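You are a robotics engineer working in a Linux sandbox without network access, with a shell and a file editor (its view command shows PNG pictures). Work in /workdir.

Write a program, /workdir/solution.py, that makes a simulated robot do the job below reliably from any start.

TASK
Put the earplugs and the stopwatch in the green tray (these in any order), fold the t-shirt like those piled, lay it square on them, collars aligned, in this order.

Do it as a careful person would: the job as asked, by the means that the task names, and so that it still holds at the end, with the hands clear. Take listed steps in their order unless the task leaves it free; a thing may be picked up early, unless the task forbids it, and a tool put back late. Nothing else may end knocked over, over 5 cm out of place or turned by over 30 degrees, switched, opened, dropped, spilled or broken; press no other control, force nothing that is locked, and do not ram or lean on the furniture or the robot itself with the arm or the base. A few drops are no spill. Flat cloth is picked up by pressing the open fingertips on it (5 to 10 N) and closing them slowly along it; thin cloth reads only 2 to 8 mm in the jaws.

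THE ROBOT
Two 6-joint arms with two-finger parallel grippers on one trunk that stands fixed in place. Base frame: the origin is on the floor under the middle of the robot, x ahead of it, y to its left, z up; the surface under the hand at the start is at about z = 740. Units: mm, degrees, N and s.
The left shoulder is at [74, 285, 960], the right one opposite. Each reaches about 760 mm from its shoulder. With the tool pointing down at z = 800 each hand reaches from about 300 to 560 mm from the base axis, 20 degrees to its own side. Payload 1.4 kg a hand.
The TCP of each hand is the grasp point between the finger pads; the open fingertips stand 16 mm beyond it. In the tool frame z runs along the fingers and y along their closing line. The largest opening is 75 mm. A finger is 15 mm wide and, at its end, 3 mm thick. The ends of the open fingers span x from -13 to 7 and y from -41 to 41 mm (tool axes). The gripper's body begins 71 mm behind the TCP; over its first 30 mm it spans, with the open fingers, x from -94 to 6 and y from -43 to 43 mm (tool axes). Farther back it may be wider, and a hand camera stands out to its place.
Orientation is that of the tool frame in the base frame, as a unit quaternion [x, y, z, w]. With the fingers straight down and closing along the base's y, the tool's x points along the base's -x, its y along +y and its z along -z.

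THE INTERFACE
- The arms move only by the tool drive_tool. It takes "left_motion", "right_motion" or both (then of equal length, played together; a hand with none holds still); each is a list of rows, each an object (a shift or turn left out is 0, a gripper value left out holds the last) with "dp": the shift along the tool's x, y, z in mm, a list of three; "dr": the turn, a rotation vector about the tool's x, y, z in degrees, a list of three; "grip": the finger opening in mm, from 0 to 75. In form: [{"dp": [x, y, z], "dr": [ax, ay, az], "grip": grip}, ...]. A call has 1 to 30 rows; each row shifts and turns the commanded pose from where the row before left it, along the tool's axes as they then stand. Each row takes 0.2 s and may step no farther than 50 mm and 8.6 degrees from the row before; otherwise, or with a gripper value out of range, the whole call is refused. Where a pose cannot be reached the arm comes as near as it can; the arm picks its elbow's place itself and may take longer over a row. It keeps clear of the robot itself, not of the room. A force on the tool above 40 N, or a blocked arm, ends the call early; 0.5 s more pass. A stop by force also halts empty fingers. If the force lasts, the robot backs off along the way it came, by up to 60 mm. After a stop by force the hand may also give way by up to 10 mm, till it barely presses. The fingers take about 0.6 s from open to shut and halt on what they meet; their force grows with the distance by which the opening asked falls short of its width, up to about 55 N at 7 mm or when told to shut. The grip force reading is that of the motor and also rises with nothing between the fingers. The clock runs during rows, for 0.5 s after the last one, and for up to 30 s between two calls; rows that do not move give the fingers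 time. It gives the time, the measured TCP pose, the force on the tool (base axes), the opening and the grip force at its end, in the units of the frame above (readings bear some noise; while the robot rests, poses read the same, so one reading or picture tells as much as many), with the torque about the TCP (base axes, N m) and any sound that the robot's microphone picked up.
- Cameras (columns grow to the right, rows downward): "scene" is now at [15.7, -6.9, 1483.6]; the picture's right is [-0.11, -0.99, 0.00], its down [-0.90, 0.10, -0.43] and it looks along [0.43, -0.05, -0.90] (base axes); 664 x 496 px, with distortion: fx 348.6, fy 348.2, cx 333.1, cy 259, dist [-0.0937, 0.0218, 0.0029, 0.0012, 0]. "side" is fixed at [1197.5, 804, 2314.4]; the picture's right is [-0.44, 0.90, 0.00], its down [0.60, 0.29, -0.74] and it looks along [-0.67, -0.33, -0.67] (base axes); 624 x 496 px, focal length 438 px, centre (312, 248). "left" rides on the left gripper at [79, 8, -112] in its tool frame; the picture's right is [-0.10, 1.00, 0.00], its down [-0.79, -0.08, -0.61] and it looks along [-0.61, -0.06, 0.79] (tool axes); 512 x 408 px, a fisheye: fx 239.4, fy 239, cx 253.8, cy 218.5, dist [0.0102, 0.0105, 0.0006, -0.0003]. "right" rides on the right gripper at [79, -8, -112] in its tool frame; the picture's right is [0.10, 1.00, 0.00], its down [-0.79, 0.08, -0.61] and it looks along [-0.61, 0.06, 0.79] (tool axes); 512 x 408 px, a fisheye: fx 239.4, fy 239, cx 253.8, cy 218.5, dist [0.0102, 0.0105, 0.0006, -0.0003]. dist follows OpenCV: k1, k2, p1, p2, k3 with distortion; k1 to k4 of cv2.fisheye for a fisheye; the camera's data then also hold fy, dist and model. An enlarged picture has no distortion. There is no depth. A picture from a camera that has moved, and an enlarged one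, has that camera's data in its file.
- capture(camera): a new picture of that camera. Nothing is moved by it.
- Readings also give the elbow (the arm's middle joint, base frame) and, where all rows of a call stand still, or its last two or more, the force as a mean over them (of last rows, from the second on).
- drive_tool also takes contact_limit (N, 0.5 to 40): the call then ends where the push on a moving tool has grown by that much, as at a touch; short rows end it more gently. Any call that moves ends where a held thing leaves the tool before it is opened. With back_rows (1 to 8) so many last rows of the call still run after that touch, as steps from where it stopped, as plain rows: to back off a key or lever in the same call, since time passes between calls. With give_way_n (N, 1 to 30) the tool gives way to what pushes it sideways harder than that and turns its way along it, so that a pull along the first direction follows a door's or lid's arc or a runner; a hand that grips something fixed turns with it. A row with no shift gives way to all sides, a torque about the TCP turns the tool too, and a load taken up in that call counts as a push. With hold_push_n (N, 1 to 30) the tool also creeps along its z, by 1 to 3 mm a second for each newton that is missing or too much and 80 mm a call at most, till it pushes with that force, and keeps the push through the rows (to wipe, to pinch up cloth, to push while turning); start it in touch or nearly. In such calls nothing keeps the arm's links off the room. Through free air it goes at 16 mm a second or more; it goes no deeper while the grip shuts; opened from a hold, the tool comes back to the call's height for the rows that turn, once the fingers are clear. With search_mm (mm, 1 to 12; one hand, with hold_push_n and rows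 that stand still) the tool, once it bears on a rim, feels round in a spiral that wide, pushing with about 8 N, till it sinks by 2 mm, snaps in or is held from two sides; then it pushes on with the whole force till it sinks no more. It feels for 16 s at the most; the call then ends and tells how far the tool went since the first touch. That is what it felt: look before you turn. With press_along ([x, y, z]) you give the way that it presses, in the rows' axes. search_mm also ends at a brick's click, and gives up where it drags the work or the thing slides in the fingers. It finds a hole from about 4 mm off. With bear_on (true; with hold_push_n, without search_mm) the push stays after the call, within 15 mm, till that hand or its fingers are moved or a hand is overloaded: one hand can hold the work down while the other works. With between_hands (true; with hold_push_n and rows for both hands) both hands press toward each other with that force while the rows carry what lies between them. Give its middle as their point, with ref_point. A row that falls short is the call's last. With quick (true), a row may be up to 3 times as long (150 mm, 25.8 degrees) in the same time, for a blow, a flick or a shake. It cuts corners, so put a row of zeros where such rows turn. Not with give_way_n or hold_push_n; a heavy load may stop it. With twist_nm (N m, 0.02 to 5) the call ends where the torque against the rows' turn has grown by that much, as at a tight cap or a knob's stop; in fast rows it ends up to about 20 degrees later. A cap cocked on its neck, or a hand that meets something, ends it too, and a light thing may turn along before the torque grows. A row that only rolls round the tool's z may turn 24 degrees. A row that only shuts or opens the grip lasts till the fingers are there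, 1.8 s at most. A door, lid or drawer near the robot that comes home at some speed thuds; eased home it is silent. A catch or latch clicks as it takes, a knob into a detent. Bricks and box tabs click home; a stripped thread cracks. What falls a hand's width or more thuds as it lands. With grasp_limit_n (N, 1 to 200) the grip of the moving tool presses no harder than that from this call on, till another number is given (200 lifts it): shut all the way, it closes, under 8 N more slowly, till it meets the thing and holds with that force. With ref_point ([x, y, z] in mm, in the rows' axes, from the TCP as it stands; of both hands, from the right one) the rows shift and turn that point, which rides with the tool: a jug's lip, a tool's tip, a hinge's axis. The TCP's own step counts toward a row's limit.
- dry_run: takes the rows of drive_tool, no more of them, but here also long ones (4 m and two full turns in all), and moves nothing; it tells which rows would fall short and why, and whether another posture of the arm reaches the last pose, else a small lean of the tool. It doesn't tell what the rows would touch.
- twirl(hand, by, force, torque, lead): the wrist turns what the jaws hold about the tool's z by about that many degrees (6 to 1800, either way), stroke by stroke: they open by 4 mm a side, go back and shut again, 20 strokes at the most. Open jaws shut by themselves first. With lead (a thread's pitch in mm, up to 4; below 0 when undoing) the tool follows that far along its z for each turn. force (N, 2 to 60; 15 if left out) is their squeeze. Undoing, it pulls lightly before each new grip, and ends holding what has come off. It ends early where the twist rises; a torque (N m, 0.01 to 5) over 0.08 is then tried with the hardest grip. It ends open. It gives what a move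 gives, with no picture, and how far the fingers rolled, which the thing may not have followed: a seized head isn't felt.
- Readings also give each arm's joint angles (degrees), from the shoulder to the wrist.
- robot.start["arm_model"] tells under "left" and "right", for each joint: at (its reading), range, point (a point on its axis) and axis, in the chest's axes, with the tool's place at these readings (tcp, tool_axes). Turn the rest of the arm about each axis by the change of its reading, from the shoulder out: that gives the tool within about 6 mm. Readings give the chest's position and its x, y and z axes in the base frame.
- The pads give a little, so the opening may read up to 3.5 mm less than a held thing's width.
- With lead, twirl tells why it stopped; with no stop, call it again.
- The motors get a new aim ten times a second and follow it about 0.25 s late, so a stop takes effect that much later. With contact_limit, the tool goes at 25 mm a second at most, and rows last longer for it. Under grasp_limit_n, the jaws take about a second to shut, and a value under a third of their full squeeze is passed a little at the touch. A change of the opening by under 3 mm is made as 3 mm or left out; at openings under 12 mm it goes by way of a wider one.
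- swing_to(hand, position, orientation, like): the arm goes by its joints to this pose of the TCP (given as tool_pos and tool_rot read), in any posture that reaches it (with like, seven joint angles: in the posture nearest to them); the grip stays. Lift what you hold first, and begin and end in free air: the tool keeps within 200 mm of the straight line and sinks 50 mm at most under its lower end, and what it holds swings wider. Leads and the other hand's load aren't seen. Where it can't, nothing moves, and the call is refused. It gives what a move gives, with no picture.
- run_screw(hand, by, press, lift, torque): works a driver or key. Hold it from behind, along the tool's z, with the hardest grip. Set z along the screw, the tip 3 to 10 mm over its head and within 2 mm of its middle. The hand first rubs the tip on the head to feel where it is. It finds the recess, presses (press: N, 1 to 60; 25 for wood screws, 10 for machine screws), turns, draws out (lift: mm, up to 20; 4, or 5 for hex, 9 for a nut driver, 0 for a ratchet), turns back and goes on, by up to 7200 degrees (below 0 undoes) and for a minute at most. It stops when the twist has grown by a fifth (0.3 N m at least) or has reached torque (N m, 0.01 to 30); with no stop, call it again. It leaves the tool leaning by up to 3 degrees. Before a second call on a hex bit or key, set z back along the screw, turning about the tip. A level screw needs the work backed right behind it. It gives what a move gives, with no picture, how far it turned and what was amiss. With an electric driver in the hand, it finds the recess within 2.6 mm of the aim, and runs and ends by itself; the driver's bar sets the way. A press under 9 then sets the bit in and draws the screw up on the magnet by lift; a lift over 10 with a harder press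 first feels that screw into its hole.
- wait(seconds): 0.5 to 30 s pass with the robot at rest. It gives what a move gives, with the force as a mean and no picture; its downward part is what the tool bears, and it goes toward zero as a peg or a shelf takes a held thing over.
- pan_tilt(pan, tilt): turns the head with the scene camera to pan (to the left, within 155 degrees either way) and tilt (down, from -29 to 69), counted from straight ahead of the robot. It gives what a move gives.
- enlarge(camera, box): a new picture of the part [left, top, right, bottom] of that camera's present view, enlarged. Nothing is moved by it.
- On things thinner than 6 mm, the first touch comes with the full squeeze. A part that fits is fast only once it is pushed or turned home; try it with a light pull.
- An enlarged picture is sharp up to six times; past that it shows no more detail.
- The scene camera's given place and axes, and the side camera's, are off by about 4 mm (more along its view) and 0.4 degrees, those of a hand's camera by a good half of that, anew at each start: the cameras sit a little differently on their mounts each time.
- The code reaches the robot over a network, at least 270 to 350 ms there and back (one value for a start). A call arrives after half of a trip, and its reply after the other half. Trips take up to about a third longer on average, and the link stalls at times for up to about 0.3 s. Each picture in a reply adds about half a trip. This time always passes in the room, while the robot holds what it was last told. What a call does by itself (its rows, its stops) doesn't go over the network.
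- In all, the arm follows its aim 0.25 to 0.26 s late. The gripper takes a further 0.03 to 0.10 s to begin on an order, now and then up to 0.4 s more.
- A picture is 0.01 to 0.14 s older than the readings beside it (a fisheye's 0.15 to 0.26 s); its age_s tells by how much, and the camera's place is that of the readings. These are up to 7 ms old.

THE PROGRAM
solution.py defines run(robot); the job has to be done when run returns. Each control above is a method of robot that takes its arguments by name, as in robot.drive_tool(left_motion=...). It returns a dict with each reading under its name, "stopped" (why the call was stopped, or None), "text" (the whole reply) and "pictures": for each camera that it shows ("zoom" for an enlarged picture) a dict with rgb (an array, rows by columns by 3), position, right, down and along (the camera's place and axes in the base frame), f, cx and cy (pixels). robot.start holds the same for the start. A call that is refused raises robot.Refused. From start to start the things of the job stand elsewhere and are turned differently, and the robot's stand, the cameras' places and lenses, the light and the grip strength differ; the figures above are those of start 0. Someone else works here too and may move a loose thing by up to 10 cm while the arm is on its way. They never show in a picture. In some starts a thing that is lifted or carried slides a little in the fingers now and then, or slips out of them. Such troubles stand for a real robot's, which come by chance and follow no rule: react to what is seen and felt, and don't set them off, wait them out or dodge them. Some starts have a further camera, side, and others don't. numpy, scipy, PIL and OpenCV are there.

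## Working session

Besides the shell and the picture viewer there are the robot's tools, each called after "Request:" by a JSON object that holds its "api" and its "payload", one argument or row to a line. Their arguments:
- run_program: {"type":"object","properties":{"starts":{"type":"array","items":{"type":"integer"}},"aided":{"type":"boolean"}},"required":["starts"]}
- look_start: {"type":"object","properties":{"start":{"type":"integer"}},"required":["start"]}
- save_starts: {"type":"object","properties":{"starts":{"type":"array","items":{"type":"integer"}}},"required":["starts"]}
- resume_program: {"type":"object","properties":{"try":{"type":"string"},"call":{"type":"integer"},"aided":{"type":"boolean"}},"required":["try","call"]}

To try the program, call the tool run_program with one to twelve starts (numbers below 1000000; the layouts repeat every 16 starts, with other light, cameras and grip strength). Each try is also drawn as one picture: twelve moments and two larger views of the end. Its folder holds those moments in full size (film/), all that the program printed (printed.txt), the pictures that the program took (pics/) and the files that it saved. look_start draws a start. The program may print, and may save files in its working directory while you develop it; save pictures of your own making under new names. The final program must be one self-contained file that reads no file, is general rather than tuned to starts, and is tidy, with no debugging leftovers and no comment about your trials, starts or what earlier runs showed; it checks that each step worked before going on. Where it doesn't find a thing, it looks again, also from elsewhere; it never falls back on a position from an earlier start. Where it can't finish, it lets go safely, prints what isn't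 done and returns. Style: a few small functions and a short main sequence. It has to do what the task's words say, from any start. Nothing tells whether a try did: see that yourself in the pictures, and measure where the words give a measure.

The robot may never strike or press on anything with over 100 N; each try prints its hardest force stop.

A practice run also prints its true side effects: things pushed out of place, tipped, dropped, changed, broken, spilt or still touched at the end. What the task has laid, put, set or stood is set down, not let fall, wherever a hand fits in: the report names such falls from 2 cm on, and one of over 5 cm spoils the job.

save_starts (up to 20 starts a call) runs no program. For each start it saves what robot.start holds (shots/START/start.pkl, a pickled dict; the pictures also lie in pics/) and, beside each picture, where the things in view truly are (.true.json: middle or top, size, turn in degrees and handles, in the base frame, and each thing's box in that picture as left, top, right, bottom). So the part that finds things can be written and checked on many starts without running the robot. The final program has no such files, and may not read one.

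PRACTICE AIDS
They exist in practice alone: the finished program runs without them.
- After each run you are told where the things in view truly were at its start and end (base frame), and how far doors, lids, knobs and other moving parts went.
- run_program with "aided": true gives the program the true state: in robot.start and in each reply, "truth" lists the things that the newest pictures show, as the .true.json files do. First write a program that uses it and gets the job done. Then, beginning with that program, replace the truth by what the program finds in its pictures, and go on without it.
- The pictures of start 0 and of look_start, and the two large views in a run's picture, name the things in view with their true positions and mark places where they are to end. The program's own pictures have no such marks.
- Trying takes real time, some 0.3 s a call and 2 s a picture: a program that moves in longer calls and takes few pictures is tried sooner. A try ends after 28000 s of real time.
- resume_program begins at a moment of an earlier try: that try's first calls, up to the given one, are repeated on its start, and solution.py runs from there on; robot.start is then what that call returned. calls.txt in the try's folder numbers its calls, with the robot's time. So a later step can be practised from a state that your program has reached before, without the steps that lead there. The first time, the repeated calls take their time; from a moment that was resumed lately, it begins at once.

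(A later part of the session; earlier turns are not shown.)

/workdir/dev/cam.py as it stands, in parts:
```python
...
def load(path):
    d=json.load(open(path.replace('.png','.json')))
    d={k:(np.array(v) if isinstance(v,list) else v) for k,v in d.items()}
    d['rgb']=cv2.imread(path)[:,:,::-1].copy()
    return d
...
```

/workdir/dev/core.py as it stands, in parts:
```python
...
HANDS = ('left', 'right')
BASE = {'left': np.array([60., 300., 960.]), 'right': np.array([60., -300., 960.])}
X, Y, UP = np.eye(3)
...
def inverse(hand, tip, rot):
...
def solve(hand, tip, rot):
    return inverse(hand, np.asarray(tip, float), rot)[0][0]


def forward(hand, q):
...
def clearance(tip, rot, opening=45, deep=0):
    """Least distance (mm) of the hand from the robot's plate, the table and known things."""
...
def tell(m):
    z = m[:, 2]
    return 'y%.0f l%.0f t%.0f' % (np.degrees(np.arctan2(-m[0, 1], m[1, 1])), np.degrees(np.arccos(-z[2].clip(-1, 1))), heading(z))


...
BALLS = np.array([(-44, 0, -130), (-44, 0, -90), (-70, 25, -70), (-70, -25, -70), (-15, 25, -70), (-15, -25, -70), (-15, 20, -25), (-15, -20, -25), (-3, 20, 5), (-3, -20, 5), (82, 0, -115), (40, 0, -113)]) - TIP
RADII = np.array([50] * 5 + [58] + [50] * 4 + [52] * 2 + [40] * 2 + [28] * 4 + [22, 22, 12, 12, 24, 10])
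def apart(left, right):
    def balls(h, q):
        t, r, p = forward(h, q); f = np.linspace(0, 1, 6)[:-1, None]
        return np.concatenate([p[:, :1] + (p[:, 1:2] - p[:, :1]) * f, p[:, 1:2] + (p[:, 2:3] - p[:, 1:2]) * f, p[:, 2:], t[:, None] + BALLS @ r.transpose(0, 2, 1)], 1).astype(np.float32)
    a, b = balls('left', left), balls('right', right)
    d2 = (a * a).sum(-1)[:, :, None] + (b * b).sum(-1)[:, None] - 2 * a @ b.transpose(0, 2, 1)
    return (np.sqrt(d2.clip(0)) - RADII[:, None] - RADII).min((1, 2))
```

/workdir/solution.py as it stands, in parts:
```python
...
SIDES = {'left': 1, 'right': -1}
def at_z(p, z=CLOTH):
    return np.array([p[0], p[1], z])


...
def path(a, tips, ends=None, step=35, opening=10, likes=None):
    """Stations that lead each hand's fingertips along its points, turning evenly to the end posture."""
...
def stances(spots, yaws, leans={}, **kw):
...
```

View /workdir/view/a.png

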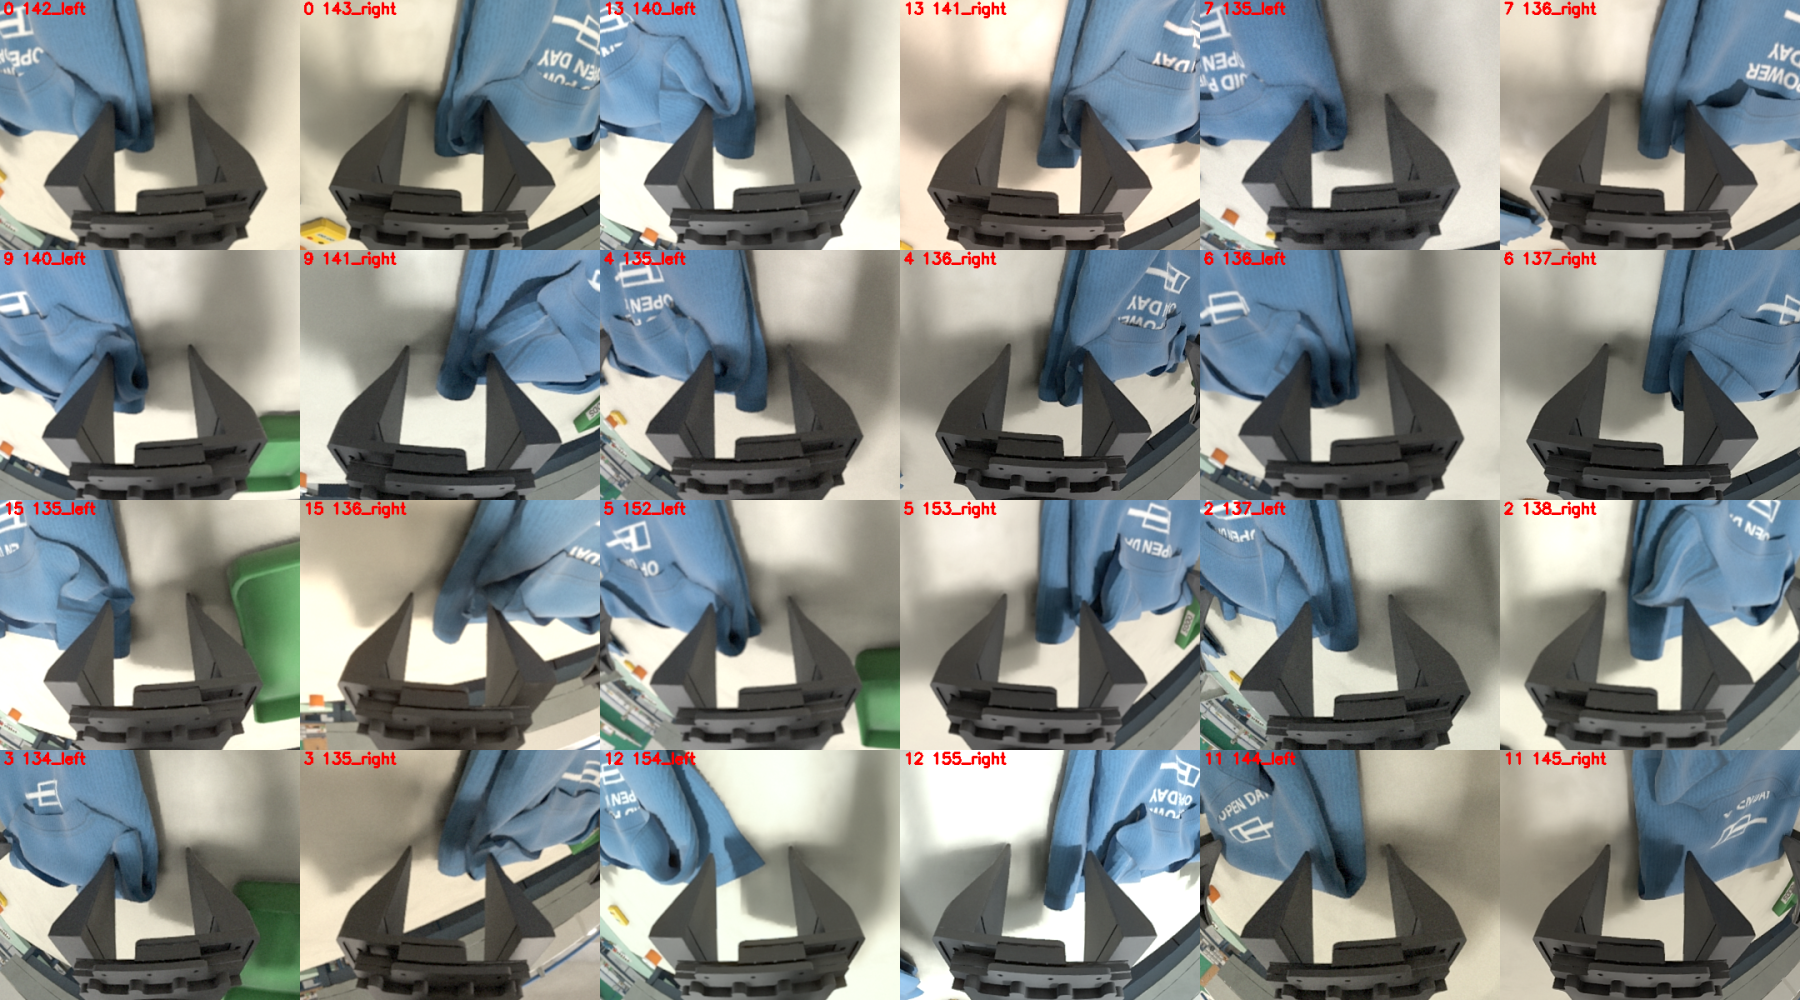

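```bash
cd /workdir/dev; cat > _t.py <<'E'
import sys; sys.path.insert(0,'/workdir'); 
from solution import *
for yc in (-70,80):
  for ang in (90,70,55,45):
    for x in (640,655,668):
      held={h:at_z([x,yc+17+s*92]) for h,s in SIDES.items()}
      r=stances(held,{h:s*(ang-90)+2 for h,s in SIDES.items()},either=False,quiet=True)
      q={h:solve(h,held[h],r[h]) for h in HANDS}
      print(yc,ang,x,*[f"{tell(r[h])} bend {q[h][2]:.0f} room {inverse(h,held[h],r[h])[1][0]:.0f} cl {clearance(held[h],r[h])[0]:.0f} |" for h in HANDS],apart(**q).round())
E
python3 _t.py
cat > calib7.py <<'E'
import json,glob,re
from core import *
L=[]
for f in glob.glob('../runs/013_*/calib.json'): L+=json.load(open(f))
B=[];F=[];why={}
for x in L:
    m=re.search(r'\(row (\d+): ([^;]*);',x['text']); q=np.array(x['q'])
    if not m: F+=[(x['h'],k) for k in q[::2]]+[(x['h'],q[-1])]; continue
    r=int(m[1]); why[m[2],r<10]=why.get((m[2],r<10),0)+1
    if r>=10 and 'body' in m[2]: B.append((x['h'],(q[r-8]+q[r-9])/2)); F+=[(x['h'],k) for k in q[:r-9:2]]
print(len(L),why)
import pickle; pickle.dump((B,F),open('/tmp/bf.pkl','wb'))
for h in HANDS:
    Q=np.array([q for g,q in B if g==h]); t,r,p=forward(h,Q); cl=clearance(t,r,4)
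    print(h,len(Q))
    for i in range(0,len(Q),max(1,len(Q)//22)): print(t[i].round(),tell(r[i]),Q[i].round(),'cl',cl[i].round(),'wr',p[i,3].round())
E
python3 calib7.py
```

```text
-70 90 640 y-2 l44 t-2 bend 44 room 15 cl 6 | y2 l38 t2 bend 55 room 23 cl 22 | [79.]
-70 90 655 y-2 l44 t-2 bend 35 room 10 cl 6 | y2 l42 t2 bend 55 room 23 cl 11 | [79.]
-70 90 668 y-6 l44 t-6 bend 29 room 6 cl 6 | y2 l44 t2 bend 53 room 21 cl 6 | [80.]
-70 70 640 y-18 l44 t-18 bend 50 room 19 cl 6 | y22 l38 t22 bend 56 room 24 cl 22 | [85.]
-70 70 655 y-18 l44 t-18 bend 42 room 14 cl 6 | y22 l42 t22 bend 56 room 24 cl 11 | [88.]
-70 70 668 y-18 l44 t-18 bend 34 room 9 cl 6 | y22 l44 t22 bend 54 room 22 cl 6 | [89.]
-70 55 640 y-33 l44 t-33 bend 49 room 19 cl 6 | y37 l40 t37 bend 55 room 24 cl 16 | [96.]
-70 55 655 y-33 l44 t-33 bend 41 room 13 cl 6 | y33 l42 t33 bend 53 room 22 cl 11 | [97.]
-70 55 668 y-29 l44 t-29 bend 34 room 9 cl 6 | y33 l44 t33 bend 50 room 20 cl 6 | [97.]
-70 45 640 y-39 l44 t-39 bend 47 room 17 cl 6 | y43 l42 t43 bend 56 room 24 cl 11 | [103.]
-70 45 655 y-39 l44 t-39 bend 39 room 12 cl 6 | y43 l44 t43 bend 52 room 20 cl 6 | [105.]
-70 45 668 y-39 l44 t-39 bend 30 room 7 cl 6 | y43 l44 t43 bend 44 room 15 cl 6 | [105.]
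80 90 640 y2 l36 t2 bend 56 room 24 cl 27 | y6 l44 t6 bend 31 room 7 cl 6 | [81.]
80 90 655 y2 l40 t2 bend 56 room 24 cl 16 | y22 l44 t22 bend 28 room 6 cl 6 | [85.]
80 90 668 y2 l42 t2 bend 54 room 22 cl 11 | y22 l44 t22 bend 14 room 2 cl 6 | [85.]
80 70 640 y-18 l36 t-18 bend 57 room 25 cl 27 | y22 l44 t22 bend 38 room 11 cl 6 | [85.]
80 70 655 y-18 l40 t-18 bend 57 room 25 cl 16 | y22 l44 t22 bend 28 room 6 cl 6 | [87.]
80 70 668 y-18 l42 t-18 bend 55 room 23 cl 11 | y26 l44 t26 bend 15 room 2 cl 6 | [89.]
80 55 640 y-33 l38 t-33 bend 56 room 24 cl 22 | y37 l44 t37 bend 38 room 11 cl 6 | [94.]
80 55 655 y-33 l42 t-33 bend 56 room 24 cl 11 | y33 l44 t33 bend 28 room 6 cl 6 | [97.]
80 55 668 y-29 l44 t-29 bend 55 room 23 cl 6 | y29 l44 t29 bend 15 room 2 cl 6 | [95.]
80 45 640 y-43 l40 t-43 bend 55 room 23 cl 16 | y43 l44 t43 bend 35 room 10 cl 6 | [102.]
80 45 655 y-39 l42 t-39 bend 53 room 22 cl 11 | y35 l44 t35 bend 27 room 6 cl 6 | [100.]
80 45 668 y-39 l44 t-39 bend 50 room 19 cl 6 | y31 l44 t31 bend 14 room 2 cl 6 | [100.]
667 {("the arm would meet the robot's body", False): 110, ('the arm would meet the other arm', False): 57, ("the arm would meet the robot's body", True): 4, ('the arm would meet the other arm', True): 2}
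left 32
[ 186. -287.  880.] y19 l50 t-51 [-81.  39.  77.  18.  22. -97.] cl 13.0 wr [ 135. -158. 1005.]
[ 114. -232.  893.] y8 l56 t-29 [ -97.   35.   79.   37.   50. -107.] cl 17.0 wr [  10. -136. 1014.]
[ 123. -111. 1013.] y-20 l49 t-57 [-85.  -7. 101.  40.  21. -69.] cl 138.0 wr [  85.    8. 1152.]
[ 114. -216.  887.] y-10 l42 t-21 [-93.  44.  53.  68.  40. -82.] cl 13.0 wr [  31. -173. 1049.]
[ 168. -124.  896.] y-11 l62 t-89 [-61.  13. 128. -20. -24. -70.] cl 8.0 wr [206.  36. 984.]
[ 114. -241.  907.] y-1 l65 t-45 [-94.  28.  99.  -1.  44. -92.] cl 17.0 wr [  29. -103.  999.]
[ 177. -214.  883.] y13 l56 t-104 [-62.  33.  95.   3. -33. -80.] cl 10.0 wr [253. -70. 975.]
[ 177. -133.  892.] y12 l60 t-66 [-71.  10. 131. -21.   4. -86.] cl 8.0 wr [152.  26. 987.]
[ 168. -201.  880.] y-13 l47 t-115 [-63.  36.  81.  30. -35. -57.] cl 10.0 wr [263. -92. 999.]
[ 114. -176. 1069.] y12 l57 t-39 [ -95.    8.   78.   53.   44. -106.] cl 191.0 wr [  27.  -56. 1181.]
[ 114. -167. 1012.] y3 l68 t-44 [-97.   2. 109.  13.  48. -97.] cl 116.0 wr [  22.  -26. 1093.]
[ 114. -139. 1045.] y-8 l50 t-34 [-95.  10.  73.  67.  42. -86.] cl 169.0 wr [  29.  -52. 1186.]
[ 114. -187.  959.] y2 l59 t-37 [-96.  16.  94.  31.  47. -98.] cl 82.0 wr [  19.  -74. 1073.]
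[ 123. -171.  990.] y20 l59 t-37 [ -96.    9.   97.   33.   47. -112.] cl 108.0 wr [  26.  -51. 1095.]
[ 213. -132.  888.] y2 l67 t-48 [-76.  15. 132. -31.  26. -83.] cl -6.0 wr [133.  15. 971.]
[ 123. -264.  902.] y18 l64 t-67 [-85.  30. 104. -16.  16. -96.] cl 12.0 wr [ 97. -98. 983.]
[ 142. -187. 1056.] y8 l75 t-36 [-96.   6. 102.  10.  57. -99.] cl 147.0 wr [  25.  -52. 1112.]
[ 249. -132.  883.] y20 l72 t-23 [-82.  25. 122. -24.  54. -98.] cl 5.0 wr [109. -29. 951.]
[ 177. -264.  892.] y14 l57 t-75 [-74.  32.  95.  -4.  -1. -89.] cl 14.0 wr [ 178. -106.  992.]
[ 240. -113.  888.] y15 l76 t-28 [-81.  24. 132. -43.  51. -93.] cl 2.0 wr [106.   5. 943.]
[ 114. -108. 1022.] y-0 l50 t-32 [-96.   3.  86.  62.  44. -97.] cl 146.0 wr [  27.  -19. 1161.]
[ 114. -106. 1029.] y-15 l43 t-35 [-93.   7.  76.  70.  35. -75.] cl 154.0 wr [  45.  -34. 1187.]
[ 114. -116.  923.] y-13 l65 t-54 [-92.  -1. 133. -11.  34. -82.] cl 34.0 wr [  52.   33. 1017.]
[ 177. -164.  896.] y15 l66 t-45 [-84.  17. 123. -20.  35. -95.] cl 3.0 wr [ 92. -21. 980.]
[ 240. -352.  882.] y-16 l70 t-69 [-72.  52.  72. -15.   3. -77.] cl 15.0 wr [ 217. -181.  953.]
[ 123. -116.  978.] y19 l68 t-39 [ -98.   -3.  122.   10.   53. -109.] cl 82.0 wr [  20.   19. 1056.]
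[ 114. -112. 1052.] y-18 l69 t-75 [-78. -20. 123.   7.   3. -78.] cl 153.0 wr [ 109.   60. 1125.]
[ 168. -200.  890.] y-12 l64 t-96 [-64.  28. 109. -18. -29. -72.] cl 8.0 wr [227. -42. 971.]
[ 132. -141.  889.] y-5 l46 t-118 [-63.  23.  98.  27. -36. -62.] cl 16.0 wr [ 232.  -36. 1007.]
[ 267. -362.  883.] y2 l74 t-48 [-76.  57.  66. -15.  27. -85.] cl 11.0 wr [ 182. -207.  944.]
[ 177. -145.  885.] y-2 l59 t-80 [-65.  15. 124. -17. -13. -76.] cl 4.0 wr [192.  13. 984.]
[ 124. -186.  998.] y17 l70 t-42 [ -96.    8.  109.    5.   50. -104.] cl 97.0 wr [  24.  -44. 1068.]
right 78
[ 114. -399.  928.] y8 l9 t-157 [-34. -27. 121.  90.  -7. -42.] cl 59.0 wr [ 181. -382. 1102.]
[ 213. -330.  944.] y-18 l25 t21 [-32. -35. 121.  79.  20.  -9.] cl 73.0 wr [ 178. -374. 1123.]
[ 249. -356.  964.] y-20 l45 t16 [-51. -35. 124.  70.  41. -13.] cl 89.0 wr [ 153. -415. 1113.]
[ 285. -286.  908.] y-16 l34 t15 [-10. -33. 132.  50.  13.  15.] cl 79.0 wr [ 220. -328. 1078.]
[ 123. -408.  900.] y19 l20 t33 [-69. -29. 126.  87.  19. -88.] cl 29.0 wr [ 109. -429. 1085.]
[ 114. -377.  906.] y-11 l14 t-156 [-27. -24. 126.  86. -11. -15.] cl 36.0 wr [ 193. -368. 1075.]
[ 123. -342.  889.] y-18 l27 t71 [-60. -17. 128.  88.  20. -46.] cl 19.0 wr [ 136. -433. 1051.]
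[ 150. -395.  889.] y15 l11 t30 [-46. -30. 129.  78.  11. -60.] cl 20.0 wr [ 160. -402. 1076.]
[ 168. -354.  906.] y-17 l4 t-171 [-22. -20. 121.  82.  -2.  -5.] cl 38.0 wr [ 220. -364. 1085.]
[ 177. -291.  908.] y-3 l4 t-163 [  4. -21. 121.  83.  -1.   6.] cl 40.0 wr [ 229. -289. 1087.]
[ 204. -322.  910.] y-15 l6 t25 [-14. -23. 121.  78.   4.   2.] cl 42.0 wr [ 227. -340. 1095.]
[ 159. -394.  921.] y13 l19 t-5 [-45. -43. 127.  81.  12. -58.] cl 51.0 wr [ 138. -378. 1106.]
[ 168. -401.  907.] y11 l43 t11 [-82. -34. 132.  84.  43. -95.] cl 33.0 wr [  76. -418. 1068.]
[ 267. -310.  902.] y-5 l25 t20 [-14. -26. 127.  59.  14.  -4.] cl 76.0 wr [ 233. -343. 1082.]
[ 159. -344.  927.] y19 l13 t47 [-30. -35. 123.  89.  13. -48.] cl 57.0 wr [ 169. -362. 1112.]
[ 276. -355.  913.] y-8 l37 t10 [-31. -33. 131.  52.  23. -13.] cl 77.0 wr [ 201. -383. 1082.]
[ 123. -389.  953.] y-17 l25 t-30 [-61. -54. 123.  89.  13. -43.] cl 81.0 wr [  94. -361. 1135.]
[ 132. -385.  908.] y-6 l17 t27 [-61. -32. 126.  85.  17. -54.] cl 37.0 wr [ 124. -415. 1092.]
[ 150. -315.  909.] y-4 l18 t-163 [ -1. -12. 120.  89.  -5.   5.] cl 38.0 wr [ 244. -302. 1070.]
[ 132. -348.  912.] y-7 l18 t67 [-49. -27. 124.  91.  16. -42.] cl 43.0 wr [ 151. -406. 1089.]
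[ 141. -311.  917.] y20 l4 t-139 [  5. -31. 125.  90.  -2. -15.] cl 49.0 wr [ 190. -289. 1096.]
[ 195. -306.  907.] y7 l16 t57 [-17. -27. 125.  78.  16. -22.] cl 37.0 wr [ 208. -346. 1089.]
[ 123. -371.  901.] y14 l23 t-169 [-16. -11. 124.  88. -10. -29.] cl 30.0 wr [ 230. -348. 1053.]
[ 114. -387.  920.] y-18 l24 t21 [-80. -30. 124.  92.  23. -61.] cl 48.0 wr [  82. -430. 1099.]
[ 213. -306.  911.] y-3 l26 t60 [-28. -21. 123.  77.  26. -22.] cl 40.0 wr [ 213. -381. 1082.]
[ 141. -364.  953.] y4 l15 t13 [-44. -41. 119.  94.  13. -47.] cl 83.0 wr [ 134. -373. 1139.]
```

```bash
cd /workdir/dev; cat > calib8.py <<'E'
import pickle
from core import *
B,F=pickle.load(open('/tmp/bf.pkl','rb'))
def feats(h,Q):
    t,r,p=forward(h,Q); b=t[:,None]+BALLS@r.transpose(0,2,1); R=RADII[14+2:] if 0 else RADII[-12:]
    seg=lambda a,c:np.linalg.norm(b-(a[:,None]+np.clip(((b-a[:,None])*(c-a)[:,None]).sum(-1)/((c-a)**2).sum(-1)[:,None],0,1)[...,None]*(c-a)[:,None]),axis=-1)-R
    one=np.ones((len(Q),1))
    own=seg(one*(BASE[h]-UP*100),one*BASE[h]); arm=seg(p[:,0],p[:,1])
    pole=seg(one*[-30,0,800],one*[-30,0,1500])
    return clearance(t,r,4),own.min(1),own.argmin(1),arm.min(1),arm.argmin(1),pole.min(1)
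for h in ('right',):
    b=np.array(feats(h,np.array([q for g,q in B if g==h]))).T; f=np.array(feats(h,np.array([q for g,q in F if g==h]))).T
    print(b.round().astype(int)[::2].tolist())
    print('free',np.percentile(f,[0,.5,2,5],axis=0).round())
h='left'
b=np.array(feats(h,np.array([q for g,q in B if g==h]))).T; f=np.array(feats(h,np.array([q for g,q in F if g==h]))).T
print(b[:,[0,5]].round().astype(int).tolist()); print('free',np.percentile(f,[0,.5,2,5],axis=0).round())
Q=np.array([q for g,q in B if g==h]); print(sorted(Q[b[:,0]>20,0].round())); Q=np.array([q for g,q in F if g==h]); print(np.percentile(Q[:,0],[0,1,5]))
E
python3 calib8.py
```

```text
[[59, 80, 6, 61, 6, 375], [83, 57, 10, 40, 10, 341], [24, 85, 4, 66, 4, 387], [89, 54, 10, 37, 10, 337], [27, 46, 10, 35, 10, 316], [28, 82, 10, 25, 10, 326], [29, 81, 4, 61, 4, 390], [95, 54, 10, 39, 10, 328], [47, 47, 10, 37, 10, 328], [19, 61, 8, 48, 4, 352], [43, 74, 4, 57, 4, 372], [28, 65, 10, 51, 10, 343], [38, 70, 10, 28, 10, 327], [17, 74, 10, 54, 10, 360], [64, 59, 10, 33, 10, 317], [42, 66, 10, 34, 10, 312], [15, 71, 10, 28, 10, 331], [15, 47, 10, 43, 11, 347], [33, 75, 4, 58, 4, 384], [30, 56, 10, 36, 10, 346], [26, 70, 10, 27, 10, 321], [57, 80, 6, 61, 6, 348], [48, 68, 10, 31, 10, 332], [75, 57, 10, 39, 10, 315], [81, 74, 4, 58, 6, 320], [48, 75, 8, 23, 10, 290], [89, 51, 10, 37, 10, 305], [38, 83, 8, 24, 10, 302], [67, 46, 10, 32, 10, 327], [28, 78, 10, 24, 10, 328], [49, 64, 8, 26, 10, 304], [54, 56, 10, 36, 10, 338], [9, 56, 8, 60, 6, 350], [30, 69, 8, 59, 6, 360], [21, 63, 4, 45, 4, 335], [56, 69, 8, 47, 10, 341], [40, 57, 10, 34, 10, 345], [76, 60, 10, 46, 10, 281], [58, 77, 4, 48, 10, 327]]
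free [[  7.  38.   4.  26.   0. 231.]
 [ 11.  52.   4.  32.   4. 274.]
 [ 19.  68.   4.  40.   4. 302.]
 [ 30.  79.   4.  50.   4. 325.]]
[[13, 216], [17, 124], [138, 17], [13, 160], [8, 88], [17, 111], [10, 158], [8, 78], [10, 156], [191, 70], [116, 51], [169, 66], [82, 79], [108, 67], [-6, 107], [12, 150], [147, 71], [5, 136], [14, 180], [2, 127], [146, 47], [154, 29], [34, 28], [3, 112], [15, 275], [82, 36], [153, 8], [8, 122], [16, 107], [11, 291], [4, 89], [97, 64]]
free [[ -4. 251.   0. 156.   0.  18.]
 [  7. 262.   0. 191.   0.  32.]
 [ 17. 275.   0. 210.   0.  49.]
 [ 24. 292.   0. 226.   0.  66.]]
[np.float64(-98.0), np.float64(-97.0), np.float64(-96.0), np.float64(-96.0), np.float64(-96.0), np.float64(-96.0), np.float64(-96.0), np.float64(-95.0), np.float64(-95.0), np.float64(-93.0), np.float64(-92.0), np.float64(-85.0), np.float64(-78.0)]
[-98.19807432 -94.31488895 -89.53470012]
```

```bash
cd /workdir/dev; cat > lg.py <<'E'
import sys,json
from core import *
run=sys.argv[1]
for s in sys.argv[2:]:
    L=json.load(open(f'/workdir/runs/{run}_start{s}/log.json'))
    i=[k for k,x in enumerate(L) if x['tag']=='low'][-2]
    for h in HANDS:
        out=[]
        for x in L[i:]:
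            if x['h']==h and x['tag'] in('low','press','close'):
                t,r,_=forward(h,np.array(x['q'])); ta=forward(h,np.array(x['aim']))[0][0]
                out.append(f"{x['tag']} {t[0].round()} aim dz {ta[2]-t[0,2]:.0f} tilt {np.degrees(np.arcsin(r[0,2,1])):.0f} F {np.round(x['F'])} g {x['gap']}")
        print(s,h[0],' | '.join(out))
    print('wall',round(L[-1]['wall']-L[0]['wall']))
E
python3 lg.py 013 0 13 7 9 6 15 5
```

```text
0 l low [421.  42. 768.] aim dz -12 tilt -16 F [-1. -0.  1.] g 58.0 | press [420.  40. 747.] aim dz -36 tilt -16 F [ 3. -1. 13.] g 57.7 | close [413.  20. 746.] aim dz -41 tilt -16 F [-2.  5. 14.] g 3.7
0 r low [ 347. -163.  770.] aim dz -6 tilt 15 F [ 1. -1.  0.] g 58.0 | press [ 346. -163.  748.] aim dz -14 tilt 15 F [ 2. -1.  7.] g 58.0 | close [ 352. -134.  749.] aim dz -22 tilt 16 F [-1. -2. 13.] g 9.0
wall 1788
13 l low [388. 102. 770.] aim dz -10 tilt -13 F [-0.  0.  0.] g 57.6 | press [388. 101. 747.] aim dz -21 tilt -13 F [ 1. -0.  8.] g 57.6 | close [381.  79. 748.] aim dz -29 tilt -15 F [-2.  4. 12.] g 8.4
13 r low [ 323. -122.  773.] aim dz -5 tilt 12 F [1. 0. 1.] g 57.6 | press [ 319. -121.  746.] aim dz -11 tilt 12 F [1. 0. 7.] g 57.6 | close [325. -94. 747.] aim dz -20 tilt 14 F [-3. -3. 12.] g 6.0
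wall 1779
7 l low [431. 146. 768.] aim dz -8 tilt -13 F [-2.  0.  1.] g 57.7 | press [430. 145. 747.] aim dz -30 tilt -13 F [-0. -1. 10.] g 57.7 | close [420. 129. 748.] aim dz -36 tilt -17 F [ 3.  0. 15.] g 7.0
7 r low [310. -49. 773.] aim dz -6 tilt 15 F [-0.  0.  1.] g 58.1 | press [305. -55. 749.] aim dz -22 tilt 13 F [ 0. -1. 10.] g 57.7 | close [316. -36. 749.] aim dz -29 tilt 15 F [-2. -4. 14.] g 4.1
wall 1838
9 l low [345. 307. 776.] aim dz -5 tilt -16 F [ 1. -1.  1.] g 57.8 | press [340. 306. 750.] aim dz -14 tilt -16 F [-0. -1.  7.] g 57.8 | close [339. 288. 751.] aim dz -21 tilt -14 F [ 1.  4. 17.] g 6.1
9 r low [347. 107. 778.] aim dz -12 tilt 16 F [1. 0. 2.] g 57.8 | press [346. 105. 753.] aim dz -36 tilt 16 F [-0. -1.  7.] g 57.8 | close [346. 133. 757.] aim dz -47 tilt 17 F [-2. -5. 12.] g 7.6
wall 1816
6 l low [377. 208. 770.] aim dz -7 tilt -14 F [0. 1. 2.] g 57.8 | press [378. 209. 748.] aim dz -18 tilt -14 F [-0. -0.  7.] g 57.8 | close [376. 186. 750.] aim dz -27 tilt -14 F [-0.  4. 16.] g 8.0
6 r low [363.  -4. 774.] aim dz -10 tilt 14 F [-1. -0.  0.] g 57.4 | press [359.  -7. 747.] aim dz -25 tilt 13 F [0. 1. 7.] g 57.8 | close [363.  18. 746.] aim dz -32 tilt 14 F [-2. -4. 10.] g 0.0
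wall 1843
15 l low [428. 345. 765.] aim dz -10 tilt -14 F [1. 1. 2.] g 57.5 | press [430. 345. 747.] aim dz -29 tilt -14 F [-1.  0. 10.] g 57.5 | close [439. 358. 740.] aim dz -27 tilt -8 F [ 4.  7. 14.] g 0.0
15 r low [350. 135. 779.] aim dz -14 tilt 15 F [ 1. -0.  2.] g 57.7 | press [352. 135. 755.] aim dz -52 tilt 15 F [-2.  1. 12.] g 57.5 | close [365. 159. 758.] aim dz -62 tilt 17 F [-4. -4. 14.] g 7.4
wall 1870
5 l low [400. 243. 777.] aim dz -8 tilt -29 F [ 1. -1.  1.] g 58.2 | press [403. 243. 760.] aim dz -32 tilt -29 F [-1. -0. 13.] g 57.5 | close [401. 220. 750.] aim dz -33 tilt -31 F [ 3.  4. 16.] g 5.0
5 r low [328.  23. 776.] aim dz -8 tilt 28 F [-0.  1.  2.] g 57.8 | press [325.  19. 754.] aim dz -34 tilt 28 F [ 0. -2. 14.] g 57.3 | close [317.   3. 740.] aim dz -34 tilt 20 F [ -3. -18.  28.] g 0.0
wall 1831
```

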